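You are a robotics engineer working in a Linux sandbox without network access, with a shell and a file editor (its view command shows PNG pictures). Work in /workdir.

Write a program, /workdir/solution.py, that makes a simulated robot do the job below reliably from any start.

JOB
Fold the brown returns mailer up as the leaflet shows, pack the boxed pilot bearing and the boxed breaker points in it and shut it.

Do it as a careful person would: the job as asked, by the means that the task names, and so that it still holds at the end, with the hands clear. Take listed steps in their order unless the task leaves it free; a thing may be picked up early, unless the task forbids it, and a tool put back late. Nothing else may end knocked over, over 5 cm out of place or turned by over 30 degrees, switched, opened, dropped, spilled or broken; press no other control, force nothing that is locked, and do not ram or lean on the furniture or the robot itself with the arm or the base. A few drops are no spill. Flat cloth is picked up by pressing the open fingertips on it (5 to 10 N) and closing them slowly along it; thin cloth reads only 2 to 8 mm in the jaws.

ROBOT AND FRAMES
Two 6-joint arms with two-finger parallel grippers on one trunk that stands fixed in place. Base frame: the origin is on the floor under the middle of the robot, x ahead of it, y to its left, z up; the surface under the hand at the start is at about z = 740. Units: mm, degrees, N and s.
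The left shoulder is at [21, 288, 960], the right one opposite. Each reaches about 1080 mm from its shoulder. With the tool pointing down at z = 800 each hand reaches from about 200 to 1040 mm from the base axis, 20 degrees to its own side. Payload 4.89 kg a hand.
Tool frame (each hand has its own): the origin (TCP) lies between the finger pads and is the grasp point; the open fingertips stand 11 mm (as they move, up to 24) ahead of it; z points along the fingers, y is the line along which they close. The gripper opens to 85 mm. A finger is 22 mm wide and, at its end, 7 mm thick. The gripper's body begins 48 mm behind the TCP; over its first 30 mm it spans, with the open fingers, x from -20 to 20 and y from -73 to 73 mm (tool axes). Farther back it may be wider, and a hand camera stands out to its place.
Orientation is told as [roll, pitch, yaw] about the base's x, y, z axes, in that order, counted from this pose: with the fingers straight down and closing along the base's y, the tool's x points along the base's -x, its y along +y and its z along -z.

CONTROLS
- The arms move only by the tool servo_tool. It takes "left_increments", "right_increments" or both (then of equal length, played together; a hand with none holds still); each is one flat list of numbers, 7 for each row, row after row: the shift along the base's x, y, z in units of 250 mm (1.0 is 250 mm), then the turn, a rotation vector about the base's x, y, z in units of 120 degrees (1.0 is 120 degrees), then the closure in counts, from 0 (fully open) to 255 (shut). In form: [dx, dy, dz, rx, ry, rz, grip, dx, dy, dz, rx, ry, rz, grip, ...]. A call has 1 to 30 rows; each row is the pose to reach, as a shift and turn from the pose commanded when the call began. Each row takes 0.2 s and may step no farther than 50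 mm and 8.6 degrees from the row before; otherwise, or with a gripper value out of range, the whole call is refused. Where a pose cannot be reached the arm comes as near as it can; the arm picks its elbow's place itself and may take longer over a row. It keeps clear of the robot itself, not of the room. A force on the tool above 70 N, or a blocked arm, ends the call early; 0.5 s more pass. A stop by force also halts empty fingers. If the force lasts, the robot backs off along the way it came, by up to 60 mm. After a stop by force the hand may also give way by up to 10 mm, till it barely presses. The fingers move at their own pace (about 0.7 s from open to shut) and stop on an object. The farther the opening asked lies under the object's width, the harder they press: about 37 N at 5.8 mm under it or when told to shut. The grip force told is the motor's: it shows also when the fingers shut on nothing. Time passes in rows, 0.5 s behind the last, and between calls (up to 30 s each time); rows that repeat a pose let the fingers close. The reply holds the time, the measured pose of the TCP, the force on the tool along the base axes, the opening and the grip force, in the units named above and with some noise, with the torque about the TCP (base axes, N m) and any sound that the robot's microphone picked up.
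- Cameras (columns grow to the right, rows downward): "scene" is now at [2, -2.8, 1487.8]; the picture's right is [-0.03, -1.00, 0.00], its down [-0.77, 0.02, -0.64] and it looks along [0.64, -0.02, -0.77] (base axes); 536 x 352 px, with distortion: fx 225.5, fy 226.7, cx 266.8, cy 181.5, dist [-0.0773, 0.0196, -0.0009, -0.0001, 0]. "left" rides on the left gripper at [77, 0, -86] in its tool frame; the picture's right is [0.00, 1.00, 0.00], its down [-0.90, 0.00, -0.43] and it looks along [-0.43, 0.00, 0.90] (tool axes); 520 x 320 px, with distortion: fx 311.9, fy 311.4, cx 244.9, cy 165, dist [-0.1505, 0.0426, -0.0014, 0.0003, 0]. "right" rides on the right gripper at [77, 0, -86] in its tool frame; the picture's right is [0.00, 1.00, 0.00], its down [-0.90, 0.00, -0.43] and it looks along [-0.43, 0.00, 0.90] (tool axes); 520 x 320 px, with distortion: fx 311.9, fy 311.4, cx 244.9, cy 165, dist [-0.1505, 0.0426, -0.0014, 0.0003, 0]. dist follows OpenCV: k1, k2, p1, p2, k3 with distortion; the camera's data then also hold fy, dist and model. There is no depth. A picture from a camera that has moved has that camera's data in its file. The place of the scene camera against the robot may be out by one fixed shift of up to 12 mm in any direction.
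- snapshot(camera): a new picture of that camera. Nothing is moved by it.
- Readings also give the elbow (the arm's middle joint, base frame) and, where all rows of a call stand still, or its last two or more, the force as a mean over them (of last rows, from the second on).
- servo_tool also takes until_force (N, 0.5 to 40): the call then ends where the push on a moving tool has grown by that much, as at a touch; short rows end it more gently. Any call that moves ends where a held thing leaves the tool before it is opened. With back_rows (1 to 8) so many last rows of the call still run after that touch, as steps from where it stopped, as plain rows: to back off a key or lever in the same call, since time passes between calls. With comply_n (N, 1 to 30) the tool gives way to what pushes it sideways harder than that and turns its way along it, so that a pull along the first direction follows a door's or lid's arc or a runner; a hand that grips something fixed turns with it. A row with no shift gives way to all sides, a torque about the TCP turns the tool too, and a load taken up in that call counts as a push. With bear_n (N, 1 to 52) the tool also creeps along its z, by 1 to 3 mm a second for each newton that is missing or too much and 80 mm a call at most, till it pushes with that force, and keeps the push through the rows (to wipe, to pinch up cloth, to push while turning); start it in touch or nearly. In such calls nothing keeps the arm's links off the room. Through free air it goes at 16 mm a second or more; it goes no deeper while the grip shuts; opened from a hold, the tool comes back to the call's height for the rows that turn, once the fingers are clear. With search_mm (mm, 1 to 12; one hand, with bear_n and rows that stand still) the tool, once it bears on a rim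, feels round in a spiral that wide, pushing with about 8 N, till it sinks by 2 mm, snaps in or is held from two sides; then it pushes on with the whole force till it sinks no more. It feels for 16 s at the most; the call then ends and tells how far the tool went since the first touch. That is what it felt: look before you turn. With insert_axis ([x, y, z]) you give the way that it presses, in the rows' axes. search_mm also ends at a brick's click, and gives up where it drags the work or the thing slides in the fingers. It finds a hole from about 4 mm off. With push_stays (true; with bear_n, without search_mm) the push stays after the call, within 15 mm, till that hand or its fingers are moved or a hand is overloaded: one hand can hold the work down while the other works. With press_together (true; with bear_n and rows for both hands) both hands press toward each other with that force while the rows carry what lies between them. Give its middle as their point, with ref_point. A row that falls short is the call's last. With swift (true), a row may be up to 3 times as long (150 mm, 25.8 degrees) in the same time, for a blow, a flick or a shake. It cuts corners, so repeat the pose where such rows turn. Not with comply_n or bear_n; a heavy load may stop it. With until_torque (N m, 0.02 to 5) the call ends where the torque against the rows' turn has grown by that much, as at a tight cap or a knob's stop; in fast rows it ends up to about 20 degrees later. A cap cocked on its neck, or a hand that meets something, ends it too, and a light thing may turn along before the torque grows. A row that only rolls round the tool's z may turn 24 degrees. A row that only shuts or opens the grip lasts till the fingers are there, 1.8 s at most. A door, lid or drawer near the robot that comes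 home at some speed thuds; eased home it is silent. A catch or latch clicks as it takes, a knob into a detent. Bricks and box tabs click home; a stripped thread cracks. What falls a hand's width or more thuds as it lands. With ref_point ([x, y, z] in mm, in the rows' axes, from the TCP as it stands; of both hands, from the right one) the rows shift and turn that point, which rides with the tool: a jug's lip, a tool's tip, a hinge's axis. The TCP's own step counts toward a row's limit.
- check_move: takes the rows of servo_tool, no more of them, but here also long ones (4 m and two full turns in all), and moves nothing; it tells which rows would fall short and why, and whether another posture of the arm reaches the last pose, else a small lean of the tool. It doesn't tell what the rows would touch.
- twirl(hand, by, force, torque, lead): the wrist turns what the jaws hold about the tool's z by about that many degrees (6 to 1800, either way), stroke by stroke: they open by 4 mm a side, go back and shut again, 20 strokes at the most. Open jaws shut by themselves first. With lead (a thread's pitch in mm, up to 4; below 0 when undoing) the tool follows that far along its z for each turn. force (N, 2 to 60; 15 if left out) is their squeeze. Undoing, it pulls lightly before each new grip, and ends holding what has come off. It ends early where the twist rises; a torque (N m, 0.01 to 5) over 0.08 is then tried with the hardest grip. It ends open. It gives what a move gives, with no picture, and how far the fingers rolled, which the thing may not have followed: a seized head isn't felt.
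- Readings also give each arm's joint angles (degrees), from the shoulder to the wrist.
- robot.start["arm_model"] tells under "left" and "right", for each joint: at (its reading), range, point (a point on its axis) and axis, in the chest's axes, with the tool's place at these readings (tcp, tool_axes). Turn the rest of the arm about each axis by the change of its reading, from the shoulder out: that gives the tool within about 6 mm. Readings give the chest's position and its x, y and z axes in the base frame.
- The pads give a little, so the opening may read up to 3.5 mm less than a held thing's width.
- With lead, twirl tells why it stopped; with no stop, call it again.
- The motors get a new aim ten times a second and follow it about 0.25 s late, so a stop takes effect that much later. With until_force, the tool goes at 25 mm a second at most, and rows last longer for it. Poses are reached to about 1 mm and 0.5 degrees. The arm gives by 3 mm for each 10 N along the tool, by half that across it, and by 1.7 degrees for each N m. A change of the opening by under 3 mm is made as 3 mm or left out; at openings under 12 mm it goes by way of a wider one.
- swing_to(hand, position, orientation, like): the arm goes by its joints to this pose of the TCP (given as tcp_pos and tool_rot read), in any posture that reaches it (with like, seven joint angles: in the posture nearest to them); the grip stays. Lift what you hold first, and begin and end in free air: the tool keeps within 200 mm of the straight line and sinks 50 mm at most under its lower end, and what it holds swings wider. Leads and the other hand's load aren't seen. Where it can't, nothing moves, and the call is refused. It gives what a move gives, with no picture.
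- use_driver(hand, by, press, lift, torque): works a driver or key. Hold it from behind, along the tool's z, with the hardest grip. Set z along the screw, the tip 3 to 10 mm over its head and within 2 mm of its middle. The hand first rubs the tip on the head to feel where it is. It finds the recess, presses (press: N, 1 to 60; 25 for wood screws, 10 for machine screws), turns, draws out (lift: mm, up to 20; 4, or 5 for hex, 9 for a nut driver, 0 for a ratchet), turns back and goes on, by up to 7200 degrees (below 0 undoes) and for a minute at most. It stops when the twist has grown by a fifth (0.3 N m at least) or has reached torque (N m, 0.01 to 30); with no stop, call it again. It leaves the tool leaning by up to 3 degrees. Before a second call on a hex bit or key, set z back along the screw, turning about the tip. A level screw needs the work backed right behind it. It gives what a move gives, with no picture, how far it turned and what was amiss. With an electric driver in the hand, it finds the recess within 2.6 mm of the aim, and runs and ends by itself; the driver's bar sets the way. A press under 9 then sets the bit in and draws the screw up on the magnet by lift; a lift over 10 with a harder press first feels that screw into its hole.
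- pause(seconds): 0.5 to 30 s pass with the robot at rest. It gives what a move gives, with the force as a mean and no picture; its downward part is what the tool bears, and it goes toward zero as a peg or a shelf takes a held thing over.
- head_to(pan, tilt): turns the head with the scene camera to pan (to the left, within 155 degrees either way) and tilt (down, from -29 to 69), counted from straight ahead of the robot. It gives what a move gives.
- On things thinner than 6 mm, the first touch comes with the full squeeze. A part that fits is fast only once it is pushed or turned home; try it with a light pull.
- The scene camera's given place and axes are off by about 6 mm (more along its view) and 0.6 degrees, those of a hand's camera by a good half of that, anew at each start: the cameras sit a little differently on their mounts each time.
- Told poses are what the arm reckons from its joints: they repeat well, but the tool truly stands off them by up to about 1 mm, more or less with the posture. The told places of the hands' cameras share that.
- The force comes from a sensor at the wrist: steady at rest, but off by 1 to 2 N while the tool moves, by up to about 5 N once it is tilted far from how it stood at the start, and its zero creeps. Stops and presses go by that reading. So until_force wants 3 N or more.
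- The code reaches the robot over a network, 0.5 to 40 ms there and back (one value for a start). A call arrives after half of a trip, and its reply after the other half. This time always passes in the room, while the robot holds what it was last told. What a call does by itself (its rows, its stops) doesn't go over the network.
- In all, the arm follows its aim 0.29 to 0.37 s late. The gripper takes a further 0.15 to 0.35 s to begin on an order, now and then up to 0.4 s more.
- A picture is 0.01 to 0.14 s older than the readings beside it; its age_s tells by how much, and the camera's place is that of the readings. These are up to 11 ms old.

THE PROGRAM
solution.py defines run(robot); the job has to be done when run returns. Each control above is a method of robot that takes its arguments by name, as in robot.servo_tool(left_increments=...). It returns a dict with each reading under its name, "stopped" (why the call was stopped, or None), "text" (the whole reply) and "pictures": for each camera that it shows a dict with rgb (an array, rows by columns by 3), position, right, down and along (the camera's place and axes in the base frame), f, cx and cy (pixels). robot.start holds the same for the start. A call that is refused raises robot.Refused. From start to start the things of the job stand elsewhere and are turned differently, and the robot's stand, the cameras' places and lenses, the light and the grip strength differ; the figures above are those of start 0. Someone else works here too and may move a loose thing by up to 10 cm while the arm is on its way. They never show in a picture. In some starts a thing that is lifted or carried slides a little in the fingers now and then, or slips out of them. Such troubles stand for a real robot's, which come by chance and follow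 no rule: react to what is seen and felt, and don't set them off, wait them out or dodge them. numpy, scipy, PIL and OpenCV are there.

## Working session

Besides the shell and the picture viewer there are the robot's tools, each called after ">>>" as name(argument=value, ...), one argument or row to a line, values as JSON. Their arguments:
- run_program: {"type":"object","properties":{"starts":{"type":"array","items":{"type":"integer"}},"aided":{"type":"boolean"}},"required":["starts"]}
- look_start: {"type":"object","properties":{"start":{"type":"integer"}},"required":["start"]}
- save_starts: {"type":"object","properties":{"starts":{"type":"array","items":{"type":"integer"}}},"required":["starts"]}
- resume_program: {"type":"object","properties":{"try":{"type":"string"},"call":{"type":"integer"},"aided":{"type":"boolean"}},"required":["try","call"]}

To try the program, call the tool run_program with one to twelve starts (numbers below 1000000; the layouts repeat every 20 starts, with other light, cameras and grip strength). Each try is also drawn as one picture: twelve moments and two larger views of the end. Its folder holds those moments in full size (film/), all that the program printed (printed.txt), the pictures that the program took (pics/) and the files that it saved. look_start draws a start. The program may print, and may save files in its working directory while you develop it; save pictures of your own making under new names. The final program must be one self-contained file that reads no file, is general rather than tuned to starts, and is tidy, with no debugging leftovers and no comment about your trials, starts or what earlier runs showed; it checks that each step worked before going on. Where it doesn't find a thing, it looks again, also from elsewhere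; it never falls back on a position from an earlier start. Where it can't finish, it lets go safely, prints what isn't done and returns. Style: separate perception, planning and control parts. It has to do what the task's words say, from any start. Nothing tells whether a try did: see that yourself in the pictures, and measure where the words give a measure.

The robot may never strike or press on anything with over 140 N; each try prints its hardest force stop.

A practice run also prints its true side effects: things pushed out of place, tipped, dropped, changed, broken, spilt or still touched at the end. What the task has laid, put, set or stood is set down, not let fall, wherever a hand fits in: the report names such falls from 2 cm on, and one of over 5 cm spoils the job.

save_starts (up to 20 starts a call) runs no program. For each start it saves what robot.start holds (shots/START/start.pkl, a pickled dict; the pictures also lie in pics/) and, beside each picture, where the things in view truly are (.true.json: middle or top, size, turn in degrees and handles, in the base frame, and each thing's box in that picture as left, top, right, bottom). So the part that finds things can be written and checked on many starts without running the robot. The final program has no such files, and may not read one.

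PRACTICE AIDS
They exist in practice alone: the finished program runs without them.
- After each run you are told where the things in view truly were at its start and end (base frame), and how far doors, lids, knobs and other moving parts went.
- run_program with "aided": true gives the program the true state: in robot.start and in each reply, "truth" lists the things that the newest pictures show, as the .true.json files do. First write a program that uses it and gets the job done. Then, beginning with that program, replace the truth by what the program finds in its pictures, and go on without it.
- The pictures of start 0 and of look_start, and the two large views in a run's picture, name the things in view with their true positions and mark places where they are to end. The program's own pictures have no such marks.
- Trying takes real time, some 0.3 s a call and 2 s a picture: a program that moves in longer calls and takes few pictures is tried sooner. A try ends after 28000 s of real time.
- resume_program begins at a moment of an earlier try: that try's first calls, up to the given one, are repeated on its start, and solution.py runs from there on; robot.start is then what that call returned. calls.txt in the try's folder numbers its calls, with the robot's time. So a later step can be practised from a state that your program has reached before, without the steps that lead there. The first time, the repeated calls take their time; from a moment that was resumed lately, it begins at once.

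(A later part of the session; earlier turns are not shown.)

View /tmp/a.png

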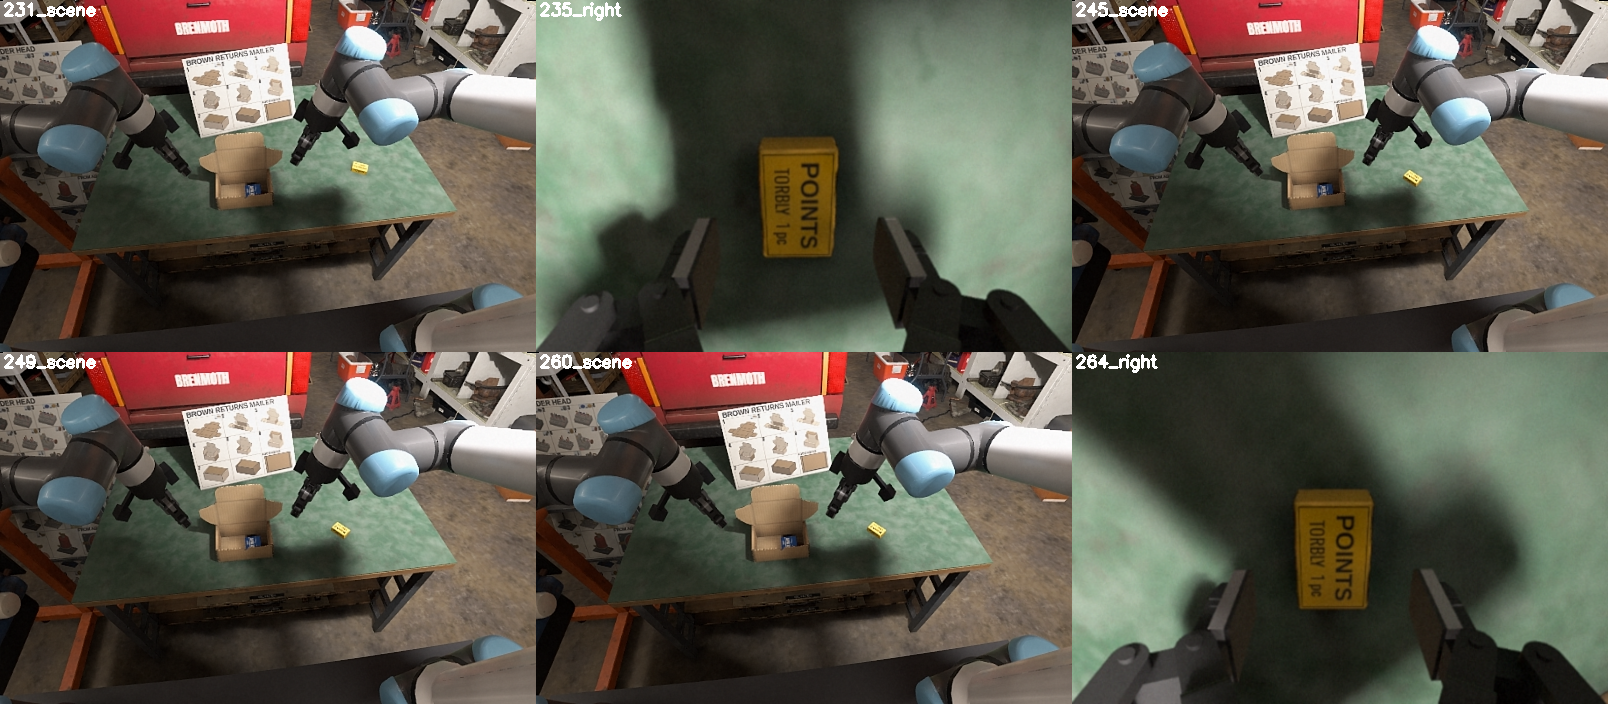

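>>> run_program(
  starts=[280,281,282,283,284,285,286,287],
  aided=false,
)

```text
start 280: the program ran to its end; ended at 435 s after 299 calls; force stops 0; side effects: none; picture: runs/098_start280/film.png
truly, at the start (base frame, mm): brown returns mailer middle [596.0, -83.0, 741.0], turned -93.0 degrees; boxed pilot bearing middle [669.0, 228.0, 749.0], turned -128.0 degrees; brown returns mailer inside top [600.0, -83.0, 743.0], turned -93.0 degrees; boxed breaker points middle [590.0, -372.0, 749.0], turned -87.0 degrees; brown returns mailer left inner wall middle [606.0, 106.0, 741.0], turned to -0.0 degrees (shut 90.0, open 0.0); brown returns mailer right inner wall middle [586.0, -271.0, 741.0], turned to -0.0 degrees (shut 90.0, open 0.0); brown returns mailer left wall top middle [604.0, 72.0, 741.0], turned to -0.0 degrees (shut 90.0, open 0.0); brown returns mailer right wall top middle [587.0, -237.0, 741.0], turned to -0.0 degrees (shut 90.0, open 0.0); brown returns mailer left outer wall middle [602.0, 37.0, 741.0], turned to -0.0 degrees (shut 90.0, open 0.0); brown returns mailer right outer wall middle [589.0, -202.0, 741.0], turned to -0.0 degrees (shut 90.0, open 0.0); brown returns mailer left front ear middle [520.0, 29.0, 741.0], turned to -0.0 degrees (shut 90.0, open 0.0); brown returns mailer right front ear middle [508.0, -186.0, 741.0], turned to -0.0 degrees (shut 90.0, open 0.0); brown returns mailer left back ear middle [683.0, 20.0, 741.0], turned to 0.0 degrees (shut 90.0, open 0.0); brown returns mailer right back ear middle [671.0, -194.0, 741.0], turned to 0.0 degrees (shut 90.0, open 0.0); brown returns mailer left lid wing middle [765.0, 9.0, 741.0], turned to 0.0 degrees (shut 90.0, open 0.0); brown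 returns mailer right lid wing middle [754.0, -191.0, 741.0], turned to 0.0 degrees (shut 90.0, open 0.0)
truly, at the end (base frame, mm): brown returns mailer middle [569.0, 0.0, 741.0], turned -89.0 degrees; boxed pilot bearing middle [541.0, 153.0, 749.0], turned -88.0 degrees; brown returns mailer inside top [573.0, 0.0, 743.0], turned -89.0 degrees; boxed breaker points middle [590.0, -435.0, 749.0], turned -86.0 degrees; brown returns mailer right lid wing middle [624.0, -99.0, 854.0], turned to 0.0 degrees (shut 90.0, open 0.0); brown returns mailer left lid wing middle [619.0, 101.0, 854.0], turned to 0.1 degrees (shut 90.0, open 0.0); brown returns mailer tuck flap middle [622.0, 1.0, 932.0], turned to -0.0 degrees (shut 90.0, open 0.0); brown returns mailer right wall top middle [571.0, -85.0, 804.0], turned to 94.5 degrees (shut 90.0, open 0.0); brown returns mailer left wall top middle [567.0, 85.0, 804.0], turned to 92.8 degrees (shut 90.0, open 0.0); brown returns mailer left front ear middle [538.0, 84.0, 772.0], turned to 89.4 degrees (shut 90.0, open 0.0); brown returns mailer lid middle [622.0, 1.0, 854.0], turned to 0.0 degrees (shut 90.0, open 0.0); brown returns mailer right outer wall middle [571.0, -89.0, 773.0], turned to 89.6 degrees (shut 90.0, open 0.0); brown returns mailer left outer wall middle [567.0, 88.0, 773.0], turned to 89.6 degrees (shut 90.0, open 0.0); brown returns mailer right inner wall middle [571.0, -82.0, 773.0], turned to 84.8 degrees (shut 90.0, open 0.0); brown returns mailer left inner wall middle [567.0, 81.0, 774.0], turned to 86.6 degrees (shut 90.0, open 0.0); brown returns mailer front wall middle [517.0, -1.0, 773.0], turned to 90.0 degrees (shut 90.0, open 0.0)
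truly, parts that move: brown returns mailer left inner wall turns from 90 (shut) to 0 (open) degrees: -0 at the start, -0 to 109.3 on the way, 86.6 at the end; brown returns mailer right inner wall turns from 90 (shut) to 0 (open) degrees: -0 at the start, -0.2 to 109 on the way, 84.8 at the end; brown returns mailer left wall top turns from 90 (shut) to 0 (open) degrees: -0 at the start, -0 to 98.1 on the way, 92.8 at the end; brown returns mailer right wall top turns from 90 (shut) to 0 (open) degrees: -0 at the start, -0 to 98.7 on the way, 94.5 at the end; brown returns mailer left outer wall turns from 90 (shut) to 0 (open) degrees: -0 at the start, -0 to 90.4 on the way, 89.6 at the end; brown returns mailer right outer wall turns from 90 (shut) to 0 (open) degrees: -0 at the start, -0.7 to 90.4 on the way, 89.6 at the end; brown returns mailer left front ear turns from 90 (shut) to 0 (open) degrees: -0 at the start, -0 to 170.6 on the way, 89.4 at the end; brown returns mailer right front ear turns from 90 (shut) to 0 (open) degrees: -0 at the start, -0 to 170.1 on the way, 89.5 at the end
Could not pack the boxed pilot bearing: the part slipped out
Could not pack the boxed pilot bearing: the part slipped out
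Could not pack the boxed pilot bearing: something was in the way
Could not pack the boxed pilot bearing: something was in the way
Could not pack the boxed pilot bearing: something was in the way
Not done: pack the boxed pilot bearing; pack the boxed breaker points; fold the right wing in; fold the left wing in; fold the tuck flap over; tuck the lid in

start 281: the program ran to its end; ended at 493 s after 288 calls; force stops 0; side effects: none; picture: runs/098_start281/film.png
truly, at the start (base frame, mm): brown returns mailer middle [582.0, 0.0, 741.0], turned -61.0 degrees; boxed pilot bearing middle [547.0, 309.0, 749.0], turned 120.0 degrees; brown returns mailer inside top [586.0, 2.0, 743.0], turned -61.0 degrees; boxed breaker points middle [640.0, -365.0, 749.0], turned -54.0 degrees; brown returns mailer left inner wall middle [490.0, 165.0, 741.0], turned to -0.0 degrees (shut 90.0, open 0.0); brown returns mailer left wall top middle [506.0, 135.0, 741.0], turned to -0.0 degrees (shut 90.0, open 0.0); brown returns mailer left outer wall middle [523.0, 105.0, 741.0], turned to -0.0 degrees (shut 90.0, open 0.0); brown returns mailer left back ear middle [601.0, 134.0, 741.0], turned to 0.0 degrees (shut 90.0, open 0.0); brown returns mailer left lid wing middle [676.0, 168.0, 741.0], turned to 0.0 degrees (shut 90.0, open 0.0); brown returns mailer left front ear middle [458.0, 54.0, 741.0], turned to -0.0 degrees (shut 90.0, open 0.0); brown returns mailer back wall middle [655.0, 41.0, 741.0], turned to -0.0 degrees (shut 90.0, open 0.0); brown returns mailer right inner wall middle [675.0, -165.0, 741.0], turned to -0.0 degrees (shut 90.0, open 0.0); brown returns mailer lid middle [726.0, 81.0, 741.0], turned to -0.0 degrees (shut 90.0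, open 0.0); brown returns mailer right wall top middle [658.0, -135.0, 741.0], turned to -0.0 degrees (shut 90.0, open 0.0); brown returns mailer front wall middle [510.0, -41.0, 741.0], turned to 0.0 degrees (shut 90.0, open 0.0); brown returns mailer right front ear middle [564.0, -134.0, 741.0], turned to -0.0 degrees (shut 90.0, open 0.0)
truly, at the end (base frame, mm): brown returns mailer left wall top middle [573.0, 87.0, 804.0], turned to 92.3 degrees (shut 90.0, open 0.0); brown returns mailer right wall top middle [567.0, -84.0, 804.0], turned to 92.0 degrees (shut 90.0, open 0.0); brown returns mailer right lid wing middle [569.0, -75.0, 779.0], turned to 90.1 degrees (shut 90.0, open 0.0); brown returns mailer left lid wing middle [574.0, 78.0, 779.0], turned to 90.8 degrees (shut 90.0, open 0.0); brown returns mailer right outer wall middle [567.0, -87.0, 773.0], turned to 89.6 degrees (shut 90.0, open 0.0); brown returns mailer left outer wall middle [573.0, 90.0, 773.0], turned to 89.6 degrees (shut 90.0, open 0.0); brown returns mailer right inner wall middle [567.0, -80.0, 774.0], turned to 87.3 degrees (shut 90.0, open 0.0); brown returns mailer left inner wall middle [573.0, 83.0, 774.0], turned to 87.1 degrees (shut 90.0, open 0.0); brown returns mailer lid middle [571.0, 2.0, 802.0], turned to 91.5 degrees (shut 90.0, open 0.0); brown returns mailer back wall middle [621.0, 0.0, 773.0], turned to 91.1 degrees (shut 90.0, open 0.0); brown returns mailer front wall middle [518.0, 3.0, 773.0], turned to 89.3 degrees (shut 90.0, open 0.0); mailer leaflet middle [949.0, -96.0, 873.0], turned -92.0 degrees
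truly, parts that move: brown returns mailer left inner wall turns from 90 (shut) to 0 (open) degrees: -0 at the start, -0 to 108.8 on the way, 87.1 at the end; brown returns mailer left wall top turns from 90 (shut) to 0 (open) degrees: -0 at the start, -0 to 98.2 on the way, 92.3 at the end; brown returns mailer left outer wall turns from 90 (shut) to 0 (open) degrees: -0 at the start, -0 to 90.4 on the way, 89.6 at the end; brown returns mailer left back ear turns from 90 (shut) to 0 (open) degrees: 0 at the start, -50.8 to 162.8 on the way, 89.4 at the end; brown returns mailer left lid wing turns from 90 (shut) to 0 (open) degrees: 0 at the start, 0 to 169.6 on the way, 90.8 at the end; brown returns mailer left front ear turns from 90 (shut) to 0 (open) degrees: -0 at the start, -0 to 167.7 on the way, 89.4 at the end; brown returns mailer back wall turns from 90 (shut) to 0 (open) degrees: -0 at the start, -0 to 154.8 on the way, 91.1 at the end; brown returns mailer right inner wall turns from 90 (shut) to 0 (open) degrees: -0 at the start, -0.1 to 108.9 on the way, 87.3 at the end
The mailer is folded, packed and shut.

start 282: the program ran to its end; ended at 495 s after 296 calls; force stops 0; side effects: none; picture: runs/098_start282/film.png
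truly, at the start (base frame, mm): brown returns mailer middle [512.0, -37.0, 741.0], turned -109.0 degrees; boxed pilot bearing middle [618.0, 335.0, 749.0], turned 164.0 degrees; brown returns mailer inside top [515.0, -38.0, 743.0], turned -109.0 degrees; boxed breaker points middle [566.0, -342.0, 749.0], turned -112.0 degrees; brown returns mailer right lid wing middle [635.0, -185.0, 741.0], turned to 0.0 degrees (shut 90.0, open 0.0); brown returns mailer right back ear middle [554.0, -165.0, 741.0], turned to 0.0 degrees (shut 90.0, open 0.0); brown returns mailer left inner wall middle [573.0, 142.0, 741.0], turned to -0.0 degrees (shut 90.0, open 0.0); brown returns mailer tuck flap middle [741.0, -115.0, 741.0], turned to -0.0 degrees (shut 90.0, open 0.0); brown returns mailer left wall top middle [562.0, 110.0, 741.0], turned to -0.0 degrees (shut 90.0, open 0.0); brown returns mailer lid middle [667.0, -90.0, 741.0], turned to -0.0 degrees (shut 90.0, open 0.0); brown returns mailer right inner wall middle [451.0, -215.0, 741.0], turned to -0.0 degrees (shut 90.0, open 0.0); brown returns mailer right wall top middle [462.0, -183.0, 741.0], turned to -0.0 degrees (shut 90.0, open 0.0); brown returns mailer left outer wall middle [550.0, 77.0, 741.0], turned to -0.0 degrees (shut 90.0, open 0.0); brown returns mailer left front ear middle [469.0, 91.0, 741.0], turned to -0.0 degrees (shut 90.0, open 0.0); brown returns mailer right outer wall middle [473.0, -150.0, 741.0], turned to -0.0 degrees (shut 90.0, open 0.0); brown returns mailer back wall middle [590.0, -64.0, 741.0], turned to -0.0 degrees (shut 90.0, open 0.0)
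truly, at the end (base frame, mm): brown returns mailer left wall top middle [575.0, 89.0, 804.0], turned to 92.2 degrees (shut 90.0, open 0.0); brown returns mailer right wall top middle [573.0, -81.0, 804.0], turned to 91.7 degrees (shut 90.0, open 0.0); brown returns mailer left lid wing middle [576.0, 81.0, 779.0], turned to 90.7 degrees (shut 90.0, open 0.0); brown returns mailer right lid wing middle [574.0, -73.0, 779.0], turned to 90.0 degrees (shut 90.0, open 0.0); brown returns mailer left outer wall middle [575.0, 93.0, 773.0], turned to 89.6 degrees (shut 90.0, open 0.0); brown returns mailer left inner wall middle [575.0, 85.0, 774.0], turned to 87.1 degrees (shut 90.0, open 0.0); brown returns mailer right outer wall middle [573.0, -84.0, 773.0], turned to 89.6 degrees (shut 90.0, open 0.0); brown returns mailer right inner wall middle [573.0, -77.0, 774.0], turned to 87.7 degrees (shut 90.0, open 0.0); brown returns mailer lid middle [574.0, 4.0, 802.0], turned to 91.5 degrees (shut 90.0, open 0.0); brown returns mailer back wall middle [625.0, 3.0, 773.0], turned to 91.1 degrees (shut 90.0, open 0.0); brown returns mailer front wall middle [522.0, 5.0, 773.0], turned to 89.3 degrees (shut 90.0, open 0.0); mailer leaflet middle [967.0, -118.0, 873.0], turned -81.0 degrees
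truly, parts that move: brown returns mailer right lid wing turns from 90 (shut) to 0 (open) degrees: 0 at the start, 0 to 168.2 on the way, 90 at the end; brown returns mailer right back ear turns from 90 (shut) to 0 (open) degrees: 0 at the start, -52.1 to 162.4 on the way, 89.4 at the end; brown returns mailer left inner wall turns from 90 (shut) to 0 (open) degrees: -0 at the start, -0 to 109.1 on the way, 87.1 at the end; brown returns mailer tuck flap turns from 90 (shut) to 0 (open) degrees: -0 at the start, -0.2 to 114.5 on the way, 88.1 at the end; brown returns mailer left wall top turns from 90 (shut) to 0 (open) degrees: -0 at the start, -0 to 98.5 on the way, 92.2 at the end; brown returns mailer lid turns from 90 (shut) to 0 (open) degrees: -0 at the start, -32.3 to 91.5 on the way, 91.5 at the end; brown returns mailer right inner wall turns from 90 (shut) to 0 (open) degrees: -0 at the start, -0.3 to 108.4 on the way, 87.7 at the end; brown returns mailer right wall top turns from 90 (shut) to 0 (open) degrees: -0 at the start, -0 to 99.2 on the way, 91.7 at the end
The mailer is folded, packed and shut.

start 283: the program ran to its end; ended at 486 s after 288 calls; force stops 0; side effects: none; picture: runs/098_start283/film.png
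truly, at the start (base frame, mm): brown returns mailer middle [626.0, 154.0, 741.0], turned -73.0 degrees; boxed pilot bearing middle [664.0, 433.0, 749.0], turned -121.0 degrees; brown returns mailer inside top [630.0, 155.0, 743.0], turned -73.0 degrees; boxed breaker points middle [645.0, -235.0, 749.0], turned 106.0 degrees; brown returns mailer left inner wall middle [571.0, 334.0, 741.0], turned to -0.0 degrees (shut 90.0, open 0.0); brown returns mailer left wall top middle [581.0, 302.0, 741.0], turned to -0.0 degrees (shut 90.0, open 0.0); brown returns mailer left outer wall middle [591.0, 269.0, 741.0], turned to -0.0 degrees (shut 90.0, open 0.0); brown returns mailer left back ear middle [673.0, 281.0, 741.0], turned to 0.0 degrees (shut 90.0, open 0.0); brown returns mailer left front ear middle [517.0, 233.0, 741.0], turned to -0.0 degrees (shut 90.0, open 0.0); brown returns mailer left lid wing middle [754.0, 298.0, 741.0], turned to 0.0 degrees (shut 90.0, open 0.0); brown returns mailer back wall middle [706.0, 178.0, 741.0], turned to -0.0 degrees (shut 90.0, open 0.0); brown returns mailer front wall middle [547.0, 130.0, 741.0], turned to 0.0 degrees (shut 90.0, open 0.0); brown returns mailer lid middle [783.0, 202.0, 741.0], turned to -0.0 degrees (shut 90.0, open 0.0); brown returns mailer right front ear middle [579.0, 27.0, 741.0], turned to -0.0 degrees (shut 90.0, open 0.0); brown returns mailer right inner wall middle [681.0, -27.0, 741.0], turned to -0.0 degrees (shut 90.0, open 0.0); brown returns mailer right wall top middle [671.0, 6.0, 741.0], turned to -0.0 degrees (shut 90.0, open 0.0)
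truly, at the end (base frame, mm): brown returns mailer left wall top middle [573.0, 91.0, 804.0], turned to 92.3 degrees (shut 90.0, open 0.0); brown returns mailer right wall top middle [570.0, -79.0, 804.0], turned to 91.9 degrees (shut 90.0, open 0.0); brown returns mailer left lid wing middle [575.0, 83.0, 779.0], turned to 89.8 degrees (shut 90.0, open 0.0); brown returns mailer right lid wing middle [572.0, -71.0, 779.0], turned to 90.3 degrees (shut 90.0, open 0.0); brown returns mailer left outer wall middle [573.0, 94.0, 773.0], turned to 89.6 degrees (shut 90.0, open 0.0); brown returns mailer right outer wall middle [570.0, -83.0, 773.0], turned to 89.6 degrees (shut 90.0, open 0.0); brown returns mailer left inner wall middle [573.0, 87.0, 774.0], turned to 87.1 degrees (shut 90.0, open 0.0); brown returns mailer right inner wall middle [570.0, -75.0, 774.0], turned to 87.4 degrees (shut 90.0, open 0.0); brown returns mailer lid middle [572.0, 6.0, 802.0], turned to 91.5 degrees (shut 90.0, open 0.0); brown returns mailer back wall middle [622.0, 5.0, 773.0], turned to 91.1 degrees (shut 90.0, open 0.0); brown returns mailer front wall middle [520.0, 7.0, 773.0], turned to 89.2 degrees (shut 90.0, open 0.0)
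truly, parts that move: brown returns mailer left inner wall turns from 90 (shut) to 0 (open) degrees: -0 at the start, -0 to 110 on the way, 87.1 at the end; brown returns mailer left wall top turns from 90 (shut) to 0 (open) degrees: -0 at the start, -0 to 98.2 on the way, 92.3 at the end; brown returns mailer left outer wall turns from 90 (shut) to 0 (open) degrees: -0 at the start, -0 to 90.4 on the way, 89.6 at the end; brown returns mailer left back ear turns from 90 (shut) to 0 (open) degrees: 0 at the start, -51.1 to 162.2 on the way, 89.4 at the end; brown returns mailer left front ear turns from 90 (shut) to 0 (open) degrees: -0 at the start, -0 to 171.5 on the way, 89.4 at the end; brown returns mailer left lid wing turns from 90 (shut) to 0 (open) degrees: 0 at the start, 0 to 167.9 on the way, 89.8 at the end; brown returns mailer back wall turns from 90 (shut) to 0 (open) degrees: -0 at the start, -0 to 155 on the way, 91.1 at the end; brown returns mailer front wall turns from 90 (shut) to 0 (open) degrees: 0 at the start, 0 to 89.9 on the way, 89.2 at the end
The mailer is folded, packed and shut.

start 284: the program ran to its end; ended at 488 s after 293 calls; force stops 0; side effects: none; picture: runs/098_start284/film.png
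truly, at the start (base frame, mm): brown returns mailer middle [509.0, 32.0, 741.0], turned -74.0 degrees; boxed pilot bearing middle [605.0, 362.0, 749.0], turned 39.0 degrees; brown returns mailer inside top [513.0, 33.0, 743.0], turned -74.0 degrees; boxed breaker points middle [637.0, -256.0, 749.0], turned 147.0 degrees; brown returns mailer right inner wall middle [562.0, -150.0, 741.0], turned to -0.0 degrees (shut 90.0, open 0.0); brown returns mailer left lid wing middle [639.0, 174.0, 741.0], turned to 0.0 degrees (shut 90.0, open 0.0); brown returns mailer right wall top middle [552.0, -117.0, 741.0], turned to -0.0 degrees (shut 90.0, open 0.0); brown returns mailer right outer wall middle [542.0, -83.0, 741.0], turned to -0.0 degrees (shut 90.0, open 0.0); brown returns mailer left back ear middle [558.0, 158.0, 741.0], turned to 0.0 degrees (shut 90.0, open 0.0); brown returns mailer right back ear middle [617.0, -49.0, 741.0], turned to 0.0 degrees (shut 90.0, open 0.0); brown returns mailer tuck flap middle [742.0, 99.0, 741.0], turned to -0.0 degrees (shut 90.0, open 0.0); brown returns mailer right front ear middle [461.0, -94.0, 741.0], turned to -0.0 degrees (shut 90.0, open 0.0); brown returns mailer left inner wall middle [457.0, 213.0, 741.0], turned to -0.0 degrees (shut 90.0, open 0.0); brown returns mailer lid middle [667.0, 78.0, 741.0], turned to -0.0 degrees (shut 90.0, open 0.0); brown returns mailer left wall top middle [466.0, 181.0, 741.0], turned to -0.0 degrees (shut 90.0, open 0.0); brown returns mailer right lid wing middle [695.0, -19.0, 741.0], turned to 0.0 degrees (shut 90.0, open 0.0)
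truly, at the end (base frame, mm): brown returns mailer right wall top middle [575.0, -82.0, 804.0], turned to 92.3 degrees (shut 90.0, open 0.0); brown returns mailer left wall top middle [568.0, 88.0, 804.0], turned to 91.7 degrees (shut 90.0, open 0.0); brown returns mailer right lid wing middle [576.0, -74.0, 779.0], turned to 89.1 degrees (shut 90.0, open 0.0); brown returns mailer left lid wing middle [570.0, 80.0, 779.0], turned to 90.0 degrees (shut 90.0, open 0.0); brown returns mailer right outer wall middle [575.0, -85.0, 773.0], turned to 89.6 degrees (shut 90.0, open 0.0); brown returns mailer left outer wall middle [568.0, 92.0, 773.0], turned to 89.6 degrees (shut 90.0, open 0.0); brown returns mailer right inner wall middle [575.0, -78.0, 774.0], turned to 87.1 degrees (shut 90.0, open 0.0); brown returns mailer left inner wall middle [568.0, 85.0, 774.0], turned to 87.6 degrees (shut 90.0, open 0.0); brown returns mailer lid middle [572.0, 3.0, 802.0], turned to 91.5 degrees (shut 90.0, open 0.0); brown returns mailer back wall middle [622.0, 5.0, 773.0], turned to 91.1 degrees (shut 90.0, open 0.0); brown returns mailer front wall middle [519.0, 1.0, 773.0], turned to 89.2 degrees (shut 90.0, open 0.0); mailer leaflet middle [970.0, -105.0, 873.0], turned -88.0 degrees
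truly, parts that move: brown returns mailer right inner wall turns from 90 (shut) to 0 (open) degrees: -0 at the start, -0 to 108.9 on the way, 87.1 at the end; brown returns mailer left lid wing turns from 90 (shut) to 0 (open) degrees: 0 at the start, 0 to 168.5 on the way, 90 at the end; brown returns mailer right wall top turns from 90 (shut) to 0 (open) degrees: -0 at the start, -0 to 98.5 on the way, 92.3 at the end; brown returns mailer right outer wall turns from 90 (shut) to 0 (open) degrees: -0 at the start, -0 to 90.4 on the way, 89.6 at the end; brown returns mailer left back ear turns from 90 (shut) to 0 (open) degrees: 0 at the start, -49.9 to 158.9 on the way, 89.4 at the end; brown returns mailer right back ear turns from 90 (shut) to 0 (open) degrees: 0 at the start, -51.7 to 163.2 on the way, 89.5 at the end; brown returns mailer tuck flap turns from 90 (shut) to 0 (open) degrees: -0 at the start, -0.2 to 116.6 on the way, 88.1 at the end; brown returns mailer right front ear turns from 90 (shut) to 0 (open) degrees: -0 at the start, -0 to 170.4 on the way, 89.4 at the end
The mailer is folded, packed and shut.

start 285: the program ran to its end; ended at 480 s after 276 calls; force stops 0; side effects: none; picture: runs/098_start285/film.png
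truly, at the start (base frame, mm): brown returns mailer middle [611.0, -100.0, 741.0], turned -122.0 degrees; boxed pilot bearing middle [640.0, 268.0, 749.0], turned -99.0 degrees; brown returns mailer inside top [615.0, -102.0, 743.0], turned -122.0 degrees; boxed breaker points middle [733.0, -344.0, 749.0], turned -56.0 degrees; brown returns mailer left front ear middle [599.0, 34.0, 741.0], turned to -0.0 degrees (shut 90.0, open 0.0); brown returns mailer right inner wall middle [512.0, -261.0, 741.0], turned to -0.0 degrees (shut 90.0, open 0.0); brown returns mailer right wall top middle [530.0, -232.0, 741.0], turned to -0.0 degrees (shut 90.0, open 0.0); brown returns mailer left inner wall middle [711.0, 60.0, 741.0], turned to -0.0 degrees (shut 90.0, open 0.0); brown returns mailer left wall top middle [693.0, 31.0, 741.0], turned to -0.0 degrees (shut 90.0, open 0.0); brown returns mailer right outer wall middle [548.0, -202.0, 741.0], turned to -0.0 degrees (shut 90.0, open 0.0); brown returns mailer right back ear middle [624.0, -235.0, 741.0], turned to 0.0 degrees (shut 90.0, open 0.0); brown returns mailer left outer wall middle [675.0, 2.0, 741.0], turned to -0.0 degrees (shut 90.0, open 0.0); brown returns mailer front wall middle [541.0, -57.0, 741.0], turned to 0.0 degrees (shut 90.0, open 0.0); brown returns mailer right front ear middle [485.0, -149.0, 741.0], turned to -0.0 degrees (shut 90.0, open 0.0); brown returns mailer right lid wing middle [698.0, -272.0, 741.0], turned to 0.0 degrees (shut 90.0, open 0.0); brown returns mailer back wall middle [682.0, -144.0, 741.0], turned to -0.0 degrees (shut 90.0, open 0.0)
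truly, at the end (base frame, mm): brown returns mailer right wall top middle [575.0, -80.0, 804.0], turned to 92.2 degrees (shut 90.0, open 0.0); brown returns mailer left wall top middle [571.0, 91.0, 804.0], turned to 91.9 degrees (shut 90.0, open 0.0); brown returns mailer right lid wing middle [576.0, -72.0, 779.0], turned to 89.1 degrees (shut 90.0, open 0.0); brown returns mailer left lid wing middle [572.0, 82.0, 779.0], turned to 90.0 degrees (shut 90.0, open 0.0); brown returns mailer right outer wall middle [575.0, -83.0, 773.0], turned to 89.6 degrees (shut 90.0, open 0.0); brown returns mailer left outer wall middle [571.0, 94.0, 773.0], turned to 89.6 degrees (shut 90.0, open 0.0); brown returns mailer right inner wall middle [575.0, -76.0, 774.0], turned to 87.1 degrees (shut 90.0, open 0.0); brown returns mailer left inner wall middle [571.0, 87.0, 774.0], turned to 87.4 degrees (shut 90.0, open 0.0); brown returns mailer lid middle [573.0, 5.0, 802.0], turned to 91.5 degrees (shut 90.0, open 0.0); brown returns mailer back wall middle [623.0, 7.0, 773.0], turned to 91.1 degrees (shut 90.0, open 0.0); brown returns mailer front wall middle [521.0, 4.0, 773.0], turned to 89.3 degrees (shut 90.0, open 0.0)
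truly, parts that move: brown returns mailer left front ear turns from 90 (shut) to 0 (open) degrees: -0 at the start, -0 to 172 on the way, 89.4 at the end; brown returns mailer right inner wall turns from 90 (shut) to 0 (open) degrees: -0 at the start, -0.3 to 110.2 on the way, 87.1 at the end; brown returns mailer right wall top turns from 90 (shut) to 0 (open) degrees: -0 at the start, -0 to 99.3 on the way, 92.2 at the end; brown returns mailer left inner wall turns from 90 (shut) to 0 (open) degrees: -0 at the start, -0 to 109 on the way, 87.4 at the end; brown returns mailer left wall top turns from 90 (shut) to 0 (open) degrees: -0 at the start, -0 to 98 on the way, 91.9 at the end; brown returns mailer right outer wall turns from 90 (shut) to 0 (open) degrees: -0 at the start, -0 to 90.4 on the way, 89.6 at the end; brown returns mailer right back ear turns from 90 (shut) to 0 (open) degrees: 0 at the start, -52.8 to 161.8 on the way, 89.4 at the end; brown returns mailer left outer wall turns from 90 (shut) to 0 (open) degrees: -0 at the start, -0 to 90.4 on the way, 89.6 at the end
The mailer is folded, packed and shut.

start 286: the program ran to its end; ended at 485 s after 287 calls; force stops 0; side effects: none; picture: runs/098_start286/film.png
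truly, at the start (base frame, mm): brown returns mailer middle [539.0, 37.0, 741.0], turned -76.0 degrees; boxed pilot bearing middle [644.0, 334.0, 749.0], turned -14.0 degrees; brown returns mailer inside top [543.0, 38.0, 743.0], turned -76.0 degrees; boxed breaker points middle [631.0, -385.0, 749.0], turned 153.0 degrees; brown returns mailer right inner wall middle [584.0, -146.0, 741.0], turned to -0.0 degrees (shut 90.0, open 0.0); brown returns mailer right wall top middle [576.0, -113.0, 741.0], turned to -0.0 degrees (shut 90.0, open 0.0); brown returns mailer right outer wall middle [568.0, -79.0, 741.0], turned to -0.0 degrees (shut 90.0, open 0.0); brown returns mailer right front ear middle [486.0, -87.0, 741.0], turned to -0.0 degrees (shut 90.0, open 0.0); brown returns mailer right back ear middle [644.0, -48.0, 741.0], turned to 0.0 degrees (shut 90.0, open 0.0); brown returns mailer left inner wall middle [494.0, 221.0, 741.0], turned to -0.0 degrees (shut 90.0, open 0.0); brown returns mailer left wall top middle [502.0, 188.0, 741.0], turned to -0.0 degrees (shut 90.0, open 0.0); brown returns mailer left outer wall middle [511.0, 154.0, 741.0], turned to -0.0 degrees (shut 90.0, open 0.0); brown returns mailer front wall middle [459.0, 18.0, 741.0], turned to 0.0 degrees (shut 90.0, open 0.0); brown returns mailer left back ear middle [593.0, 161.0, 741.0], turned to 0.0 degrees (shut 90.0, open 0.0); brown returns mailer left front ear middle [435.0, 122.0, 741.0], turned to -0.0 degrees (shut 90.0, open 0.0); brown returns mailer right lid wing middle [723.0, -21.0, 741.0], turned to 0.0 degrees (shut 90.0, open 0.0)
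truly, at the end (base frame, mm): brown returns mailer left wall top middle [575.0, 89.0, 804.0], turned to 91.9 degrees (shut 90.0, open 0.0); brown returns mailer right wall top middle [575.0, -82.0, 804.0], turned to 91.0 degrees (shut 90.0, open 0.0); brown returns mailer left lid wing middle [576.0, 80.0, 779.0], turned to 90.7 degrees (shut 90.0, open 0.0); brown returns mailer right lid wing middle [576.0, -74.0, 779.0], turned to 89.2 degrees (shut 90.0, open 0.0); brown returns mailer left outer wall middle [575.0, 92.0, 773.0], turned to 89.6 degrees (shut 90.0, open 0.0); brown returns mailer right outer wall middle [575.0, -85.0, 773.0], turned to 89.6 degrees (shut 90.0, open 0.0); brown returns mailer left inner wall middle [575.0, 85.0, 774.0], turned to 87.5 degrees (shut 90.0, open 0.0); brown returns mailer right inner wall middle [575.0, -78.0, 774.0], turned to 88.3 degrees (shut 90.0, open 0.0); brown returns mailer lid middle [575.0, 4.0, 802.0], turned to 91.5 degrees (shut 90.0, open 0.0); brown returns mailer back wall middle [625.0, 4.0, 773.0], turned to 91.1 degrees (shut 90.0, open 0.0); brown returns mailer front wall middle [523.0, 4.0, 773.0], turned to 89.2 degrees (shut 90.0, open 0.0); mailer leaflet middle [958.0, 20.0, 873.0], turned -83.0 degrees
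truly, parts that move: brown returns mailer right inner wall turns from 90 (shut) to 0 (open) degrees: -0 at the start, -0.2 to 109.2 on the way, 88.3 at the end; brown returns mailer right wall top turns from 90 (shut) to 0 (open) degrees: -0 at the start, -0 to 98.1 on the way, 91 at the end; brown returns mailer right outer wall turns from 90 (shut) to 0 (open) degrees: -0 at the start, -0 to 90.4 on the way, 89.6 at the end; brown returns mailer right front ear turns from 90 (shut) to 0 (open) degrees: -0 at the start, -0 to 170 on the way, 89.4 at the end; brown returns mailer right back ear turns from 90 (shut) to 0 (open) degrees: 0 at the start, -60.2 to 162.6 on the way, 89.4 at the end; brown returns mailer left inner wall turns from 90 (shut) to 0 (open) degrees: -0 at the start, -0 to 110.1 on the way, 87.5 at the end; brown returns mailer left wall top turns from 90 (shut) to 0 (open) degrees: -0 at the start, -0 to 98 on the way, 91.9 at the end; brown returns mailer left outer wall turns from 90 (shut) to 0 (open) degrees: -0 at the start, -0 to 90.4 on the way, 89.6 at the end
The mailer is folded, packed and shut.

start 287: the program ran to its end; ended at 494 s after 285 calls; force stops 0; side effects: none; picture: runs/098_start287/film.png
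truly, at the start (base frame, mm): brown returns mailer middle [607.0, 46.0, 741.0], turned -78.0 degrees; boxed pilot bearing middle [665.0, 317.0, 749.0], turned 128.0 degrees; brown returns mailer inside top [611.0, 47.0, 743.0], turned -78.0 degrees; boxed breaker points middle [635.0, -292.0, 749.0], turned -62.0 degrees; brown returns mailer right inner wall middle [645.0, -138.0, 741.0], turned to -0.0 degrees (shut 90.0, open 0.0); brown returns mailer right wall top middle [638.0, -105.0, 741.0], turned to -0.0 degrees (shut 90.0, open 0.0); brown returns mailer right outer wall middle [631.0, -71.0, 741.0], turned to -0.0 degrees (shut 90.0, open 0.0); brown returns mailer right front ear middle [549.0, -75.0, 741.0], turned to -0.0 degrees (shut 90.0, open 0.0); brown returns mailer right back ear middle [708.0, -42.0, 741.0], turned to 0.0 degrees (shut 90.0, open 0.0); brown returns mailer left inner wall middle [568.0, 231.0, 741.0], turned to -0.0 degrees (shut 90.0, open 0.0); brown returns mailer left wall top middle [575.0, 198.0, 741.0], turned to -0.0 degrees (shut 90.0, open 0.0); brown returns mailer left back ear middle [665.0, 168.0, 741.0], turned to 0.0 degrees (shut 90.0, open 0.0); brown returns mailer left outer wall middle [582.0, 164.0, 741.0], turned to -0.0 degrees (shut 90.0, open 0.0); brown returns mailer right lid wing middle [788.0, -18.0, 741.0], turned to 0.0 degrees (shut 90.0, open 0.0); brown returns mailer left lid wing middle [747.0, 178.0, 741.0], turned to 0.0 degrees (shut 90.0, open 0.0); brown returns mailer front wall middle [526.0, 30.0, 741.0], turned to 0.0 degrees (shut 90.0, open 0.0)
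truly, at the end (base frame, mm): brown returns mailer right wall top middle [573.0, -85.0, 804.0], turned to 91.3 degrees (shut 90.0, open 0.0); brown returns mailer left wall top middle [575.0, 85.0, 804.0], turned to 92.1 degrees (shut 90.0, open 0.0); brown returns mailer right lid wing middle [574.0, -77.0, 779.0], turned to 89.4 degrees (shut 90.0, open 0.0); brown returns mailer left lid wing middle [576.0, 77.0, 779.0], turned to 90.0 degrees (shut 90.0, open 0.0); brown returns mailer right outer wall middle [573.0, -88.0, 773.0], turned to 89.6 degrees (shut 90.0, open 0.0); brown returns mailer left outer wall middle [575.0, 89.0, 773.0], turned to 89.6 degrees (shut 90.0, open 0.0); brown returns mailer right inner wall middle [573.0, -81.0, 774.0], turned to 88.0 degrees (shut 90.0, open 0.0); brown returns mailer left inner wall middle [575.0, 82.0, 774.0], turned to 87.2 degrees (shut 90.0, open 0.0); brown returns mailer lid middle [574.0, 0.0, 802.0], turned to 91.5 degrees (shut 90.0, open 0.0); brown returns mailer back wall middle [625.0, 0.0, 773.0], turned to 91.1 degrees (shut 90.0, open 0.0); brown returns mailer front wall middle [522.0, 1.0, 773.0], turned to 89.2 degrees (shut 90.0, open 0.0); mailer leaflet middle [1050.0, 16.0, 873.0], turned -105.0 degrees
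truly, parts that move: brown returns mailer right inner wall turns from 90 (shut) to 0 (open) degrees: -0 at the start, -0.2 to 108.9 on the way, 88 at the end; brown returns mailer right wall top turns from 90 (shut) to 0 (open) degrees: -0 at the start, -0 to 98.3 on the way, 91.3 at the end; brown returns mailer right outer wall turns from 90 (shut) to 0 (open) degrees: -0 at the start, -0 to 90.4 on the way, 89.6 at the end; brown returns mailer right front ear turns from 90 (shut) to 0 (open) degrees: -0 at the start, -0 to 171.2 on the way, 89.4 at the end; brown returns mailer right back ear turns from 90 (shut) to 0 (open) degrees: 0 at the start, -56.7 to 160.1 on the way, 89.4 at the end; brown returns mailer left inner wall turns from 90 (shut) to 0 (open) degrees: -0 at the start, -0 to 108.8 on the way, 87.2 at the end; brown returns mailer left wall top turns from 90 (shut) to 0 (open) degrees: -0 at the start, -0 to 98.8 on the way, 92.1 at the end; brown returns mailer left back ear turns from 90 (shut) to 0 (open) degrees: 0 at the start, -51.9 to 163.2 on the way, 89.4 at the end
The mailer is folded, packed and shut.
```

```bash
cd /workdir && ls runs/098_start280/pics | grep png | tail -62 | tr '\n' ' '; echo; grep -v snapshot runs/098_start280/calls.txt | tail -85 | tr '\n' ';'; cat src/d_control.py
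```

```text
187_scene.png 188_left.png 205_scene.png 206_left.png 207_right.png 208_scene.png 210_left.png 212_left.png 222_scene.png 223_left.png 224_right.png 226_scene.png 227_left.png 228_right.png 230_scene.png 231_left.png 234_scene.png 235_right.png 237_scene.png 239_left.png 241_left.png 245_scene.png 246_right.png 254_scene.png 255_left.png 256_right.png 258_scene.png 259_left.png 260_right.png 262_scene.png 263_left.png 266_scene.png 267_right.png 269_scene.png 271_left.png 273_left.png 279_scene.png 280_left.png 281_right.png 283_scene.png 284_left.png 285_right.png 287_scene.png 288_left.png 291_scene.png 292_right.png 294_scene.png 296_left.png 298_left.png 304_scene.png 305_left.png 306_right.png 308_scene.png 309_left.png 310_right.png 312_scene.png 313_left.png 316_scene.png 317_right.png 319_scene.png 321_left.png 323_left.png 
153 266.9 s servo_tool;154 268.6 s servo_tool;155 270.0 s servo_tool;156 271.1 s servo_tool;157 271.9 s servo_tool;158 273.8 s servo_tool;161 277.2 s servo_tool;162 278.4 s servo_tool;163 279.9 s servo_tool;164 284.1 s servo_tool;165 290.8 s servo_tool;166 293.8 s servo_tool;167 296.3 s servo_tool;168 297.5 s servo_tool;169 300.0 s servo_tool;170 300.8 s servo_tool;171 302.2 s servo_tool;172 303.7 s servo_tool;173 304.7 s servo_tool;174 307.2 s servo_tool;179 310.6 s servo_tool;181 312.1 s servo_tool;183 314.3 s servo_tool;184 316.7 s servo_tool;185 318.1 s servo_tool;186 319.8 s servo_tool;187 321.8 s servo_tool;188 323.3 s servo_tool;189 325.5 s servo_tool;190 326.4 s servo_tool;194 327.9 s servo_tool;198 330.3 s servo_tool;201 332.4 s servo_tool;202 334.2 s servo_tool;205 336.3 s servo_tool;207 339.2 s servo_tool;209 341.3 s servo_tool;211 343.5 s servo_tool;212 345.8 s servo_tool;213 348.2 s servo_tool;216 349.9 s servo_tool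;217 351.6 s servo_tool;218 354.2 s servo_tool;219 356.4 s servo_tool;220 358.1 s servo_tool;221 360.3 s servo_tool;222 361.1 s servo_tool;226 362.7 s servo_tool;230 365.1 s servo_tool;233 367.1 s servo_tool;234 369.0 s servo_tool;237 371.2 s servo_tool;239 374.4 s servo_tool;241 375.9 s servo_tool;243 378.2 s servo_tool;244 379.9 s servo_tool;245 381.7 s servo_tool;246 383.9 s servo_tool;247 384.8 s servo_tool;251 386.3 s servo_tool;255 388.7 s servo_tool;258 390.9 s servo_tool;259 392.9 s servo_tool;262 395.1 s servo_tool;264 398.3 s servo_tool;266 400.4 s servo_tool;268 402.7 s servo_tool;269 404.3 s servo_tool;270 406.1 s servo_tool;271 408.4 s servo_tool;272 409.2 s servo_tool;276 410.9 s servo_tool;280 413.2 s servo_tool;283 415.3 s servo_tool;284 417.3 s servo_tool;287 419.6 s servo_tool;289 422.8 s servo_tool;291 424.3 s servo_tool;293 426.5 s servo_tool;294 428.1 s servo_tool;295 430.0 s servo_tool;296 432.2 s servo_tool;297 433.1 s servo_tool;298 433.9 s servo_tool;299 434.8 s servo_tool;from a_geom import *  # dev
# ======================================================================================
# Control: the two hands
# ======================================================================================


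class Trouble(Exception):
    """A step did not go as planned."""


def expect(condition, complaint):
    if not condition:
        raise Trouble(complaint)


def rotation_between(a, b):
    """The turn from one pose to another, in degrees; the wrist cannot swing the camera round the far side."""
    short = Rotation.from_matrix(b.axes @ a.axes.T).as_rotvec(degrees=True)
    angle = np.linalg.norm(short)
    if angle > 130 and (turn(short, angle / 2) @ a.axes)[0, 0] > 0:
        return short * (1 - 360 / angle)
    return short


def blend(a, b, share):
    return Pose(
        a.position + (b.position - a.position) * share,
        Rotation.from_rotvec(rotation_between(a, b) * share, degrees=True).as_matrix() @ a.axes,
        a.opening + (b.opening - a.opening) * share,
    )


def strides(a, b, step, twist):
    """How many strides of `step` millimetres and `twist` degrees it takes from one pose to another."""
    return max(np.linalg.norm(b.position - a.position) / step, np.linalg.norm(rotation_between(a, b)) / twist)


class Hands:
    """Plays tool paths.  `pose` is where each hand is meant to be, `aim` what the robot was last told."""

    ROWS_PER_CALL = 30

    def __init__(self, robot):
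        self.robot = robot
        self.reading = robot.start
        self.pose = {hand: self.measured(hand) for hand in SIDES}
        self.aim = dict(self.pose)
        self.aim_in_doubt = set()
        self.clicks = 0

    def measured(self, hand):
        axes = Rotation.from_euler("xyz", self.reading[hand + "_tool_rot"], degrees=True).as_matrix() @ TOOL_DOWN
        return Pose(vec(*self.reading[hand + "_tcp_pos"]), axes, min(85.0, self.width(hand)))

    def width(self, hand):
        return float(self.reading[hand + "_grip_width"])

    def force(self, hand):
        return vec(*self.reading[hand + "_wrist_force"])

    def torque(self, hand, lever):
        """The torque on the tool in N mm, about the point that lies at `lever` from the TCP."""
        return 1000 * vec(*self.reading[hand + "_torque"]) - np.cross(lever, self.force(hand))

    def move(self, paths, step=45.0, twist=8.0, settle=0, **options):
        """Take each hand through its poses, in step with the other; False if a touch ended the move."""
        rows = self._rows(paths, step, twist)
        rows += rows[-1:] * settle
        interruptions = 0
        while rows:
            batch = list(takewhile(self._short_turn, rows[: self.ROWS_PER_CALL]))
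            stopped = self._play(batch, options)
            if not stopped:
                rows = rows[len(batch) :]
            elif "left the tool" in stopped and interruptions < 4:
                # Flaps that spring about between the jaws count as lost; real losses show in the checks.
                interruptions += 1
                done = int(re.search(r"row (\d+)", stopped).group(1)) - 1
                rest = rows[max(done, 0) :]
                rows = self._rows({hand: [row[hand] for row in rest] for hand in paths}, step, twist)
            elif "until_force" in options and "force" in stopped:
                return False
            else:
                raise Trouble(f"a move was cut short ({stopped})")
        return True

    def _rows(self, paths, step, twist):
        rows, last = [], {hand: self.pose[hand] for hand in paths}
        for index in range(max(len(path) for path in paths.values())):
            goal = {hand: path[min(index, len(path) - 1)] for hand, path in paths.items()}
            count = int(np.ceil(max(1, *[strides(last[hand], goal[hand], step, twist) for hand in paths])))
            rows += [{h: blend(last[h], goal[h], (k + 1) / count) for h in paths} for k in range(count)]
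            last = goal
        return rows

    def _play(self, rows, options):
        moving, rested = list(rows[0]), len(rows) > 1 and rows[-1] is rows[-2]
        held = {hand: self.pose[hand] for hand in SIDES if hand not in moving and self.aim[hand] is not self.pose[hand]}
        rows = [{**held, **row} for row in rows]
        increments = {hand + "_increments": self._increments(hand, [row[hand] for row in rows]) for hand in rows[0]}
        self.reading = self.robot.servo_tool(**increments, **options)
        self.pose.update(rows[-1])
        self.aim.update(rows[-1])
        self.clicks += "click" in str(self.reading.get("heard"))
        stopped = self.reading["stopped"]
        astray = any(np.linalg.norm(self.measured(hand).position - self.pose[hand].position) > 24 for hand in moving)
        short = astray or "out of reach" in self.reading["text"]
        if stopped or short: log("  !!", stopped if stopped and ("left the tool" in stopped or "as was asked" in stopped) else self.reading["text"][:900])  # dev
        else: lag(self)  # dev
        heard(self.reading)  # dev
        if stopped or short:
            self._read_aim(SIDES if stopped else moving)
            self.pose.update({hand: self.aim[hand] for hand in moving})
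            self.aim_in_doubt.update(moving if "until_force" in options else ())
        elif rested:
            # After a touch a hand may stand off its aim; that shows only once it rests in free air.
            at_ease = {hand for hand in self.aim_in_doubt if np.linalg.norm(self.force(hand)) < 3}
            self._read_aim(at_ease)
            self.aim_in_doubt -= at_ease
        return stopped or ("out of reach" if short else None)

    def _read_aim(self, hands):
        self.aim.update({hand: self.measured(hand).opened(self.pose[hand].opening) for hand in hands})

    def _short_turn(self, row):
        return all(np.linalg.norm(rotation_between(self.aim[hand], pose)) < 170 for hand, pose in row.items())

    def _increments(self, hand, poses):
        start, numbers = self.aim[hand], []
        for pose in poses:
            rotation = Rotation.from_matrix(pose.axes @ start.axes.T).as_rotvec(degrees=True)
            closure = int(round(np.clip(255 * (1 - pose.opening / 85.0), 0, 255)))
            numbers += [*map(float, (pose.position - start.position) / 250), *map(float, rotation / 120), closure]
        return numbers

    def go(self, hand, *poses, **options):
        return self.move({hand: list(poses)}, **options)

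    def jaws(self, opening, *hands):
        self.move({hand: [self.pose[hand].opened(opening)] for hand in hands}, settle=1)

    def wait(self, seconds):
        """Hold still: a crease takes its set with time."""
        self.reading = self.robot.pause(seconds=seconds)

    def feel(self, hand, pose, force):
        """Go slowly toward a pose until the hand meets something; True if it got there."""
        return self.go(hand, pose, step=5.0, until_force=force)

    def enter(self, hand, pose):
        """Go to a pose among things, through what should be free air."""
        expect(self.feel(hand, pose, 7.0), "something was in the way")
```

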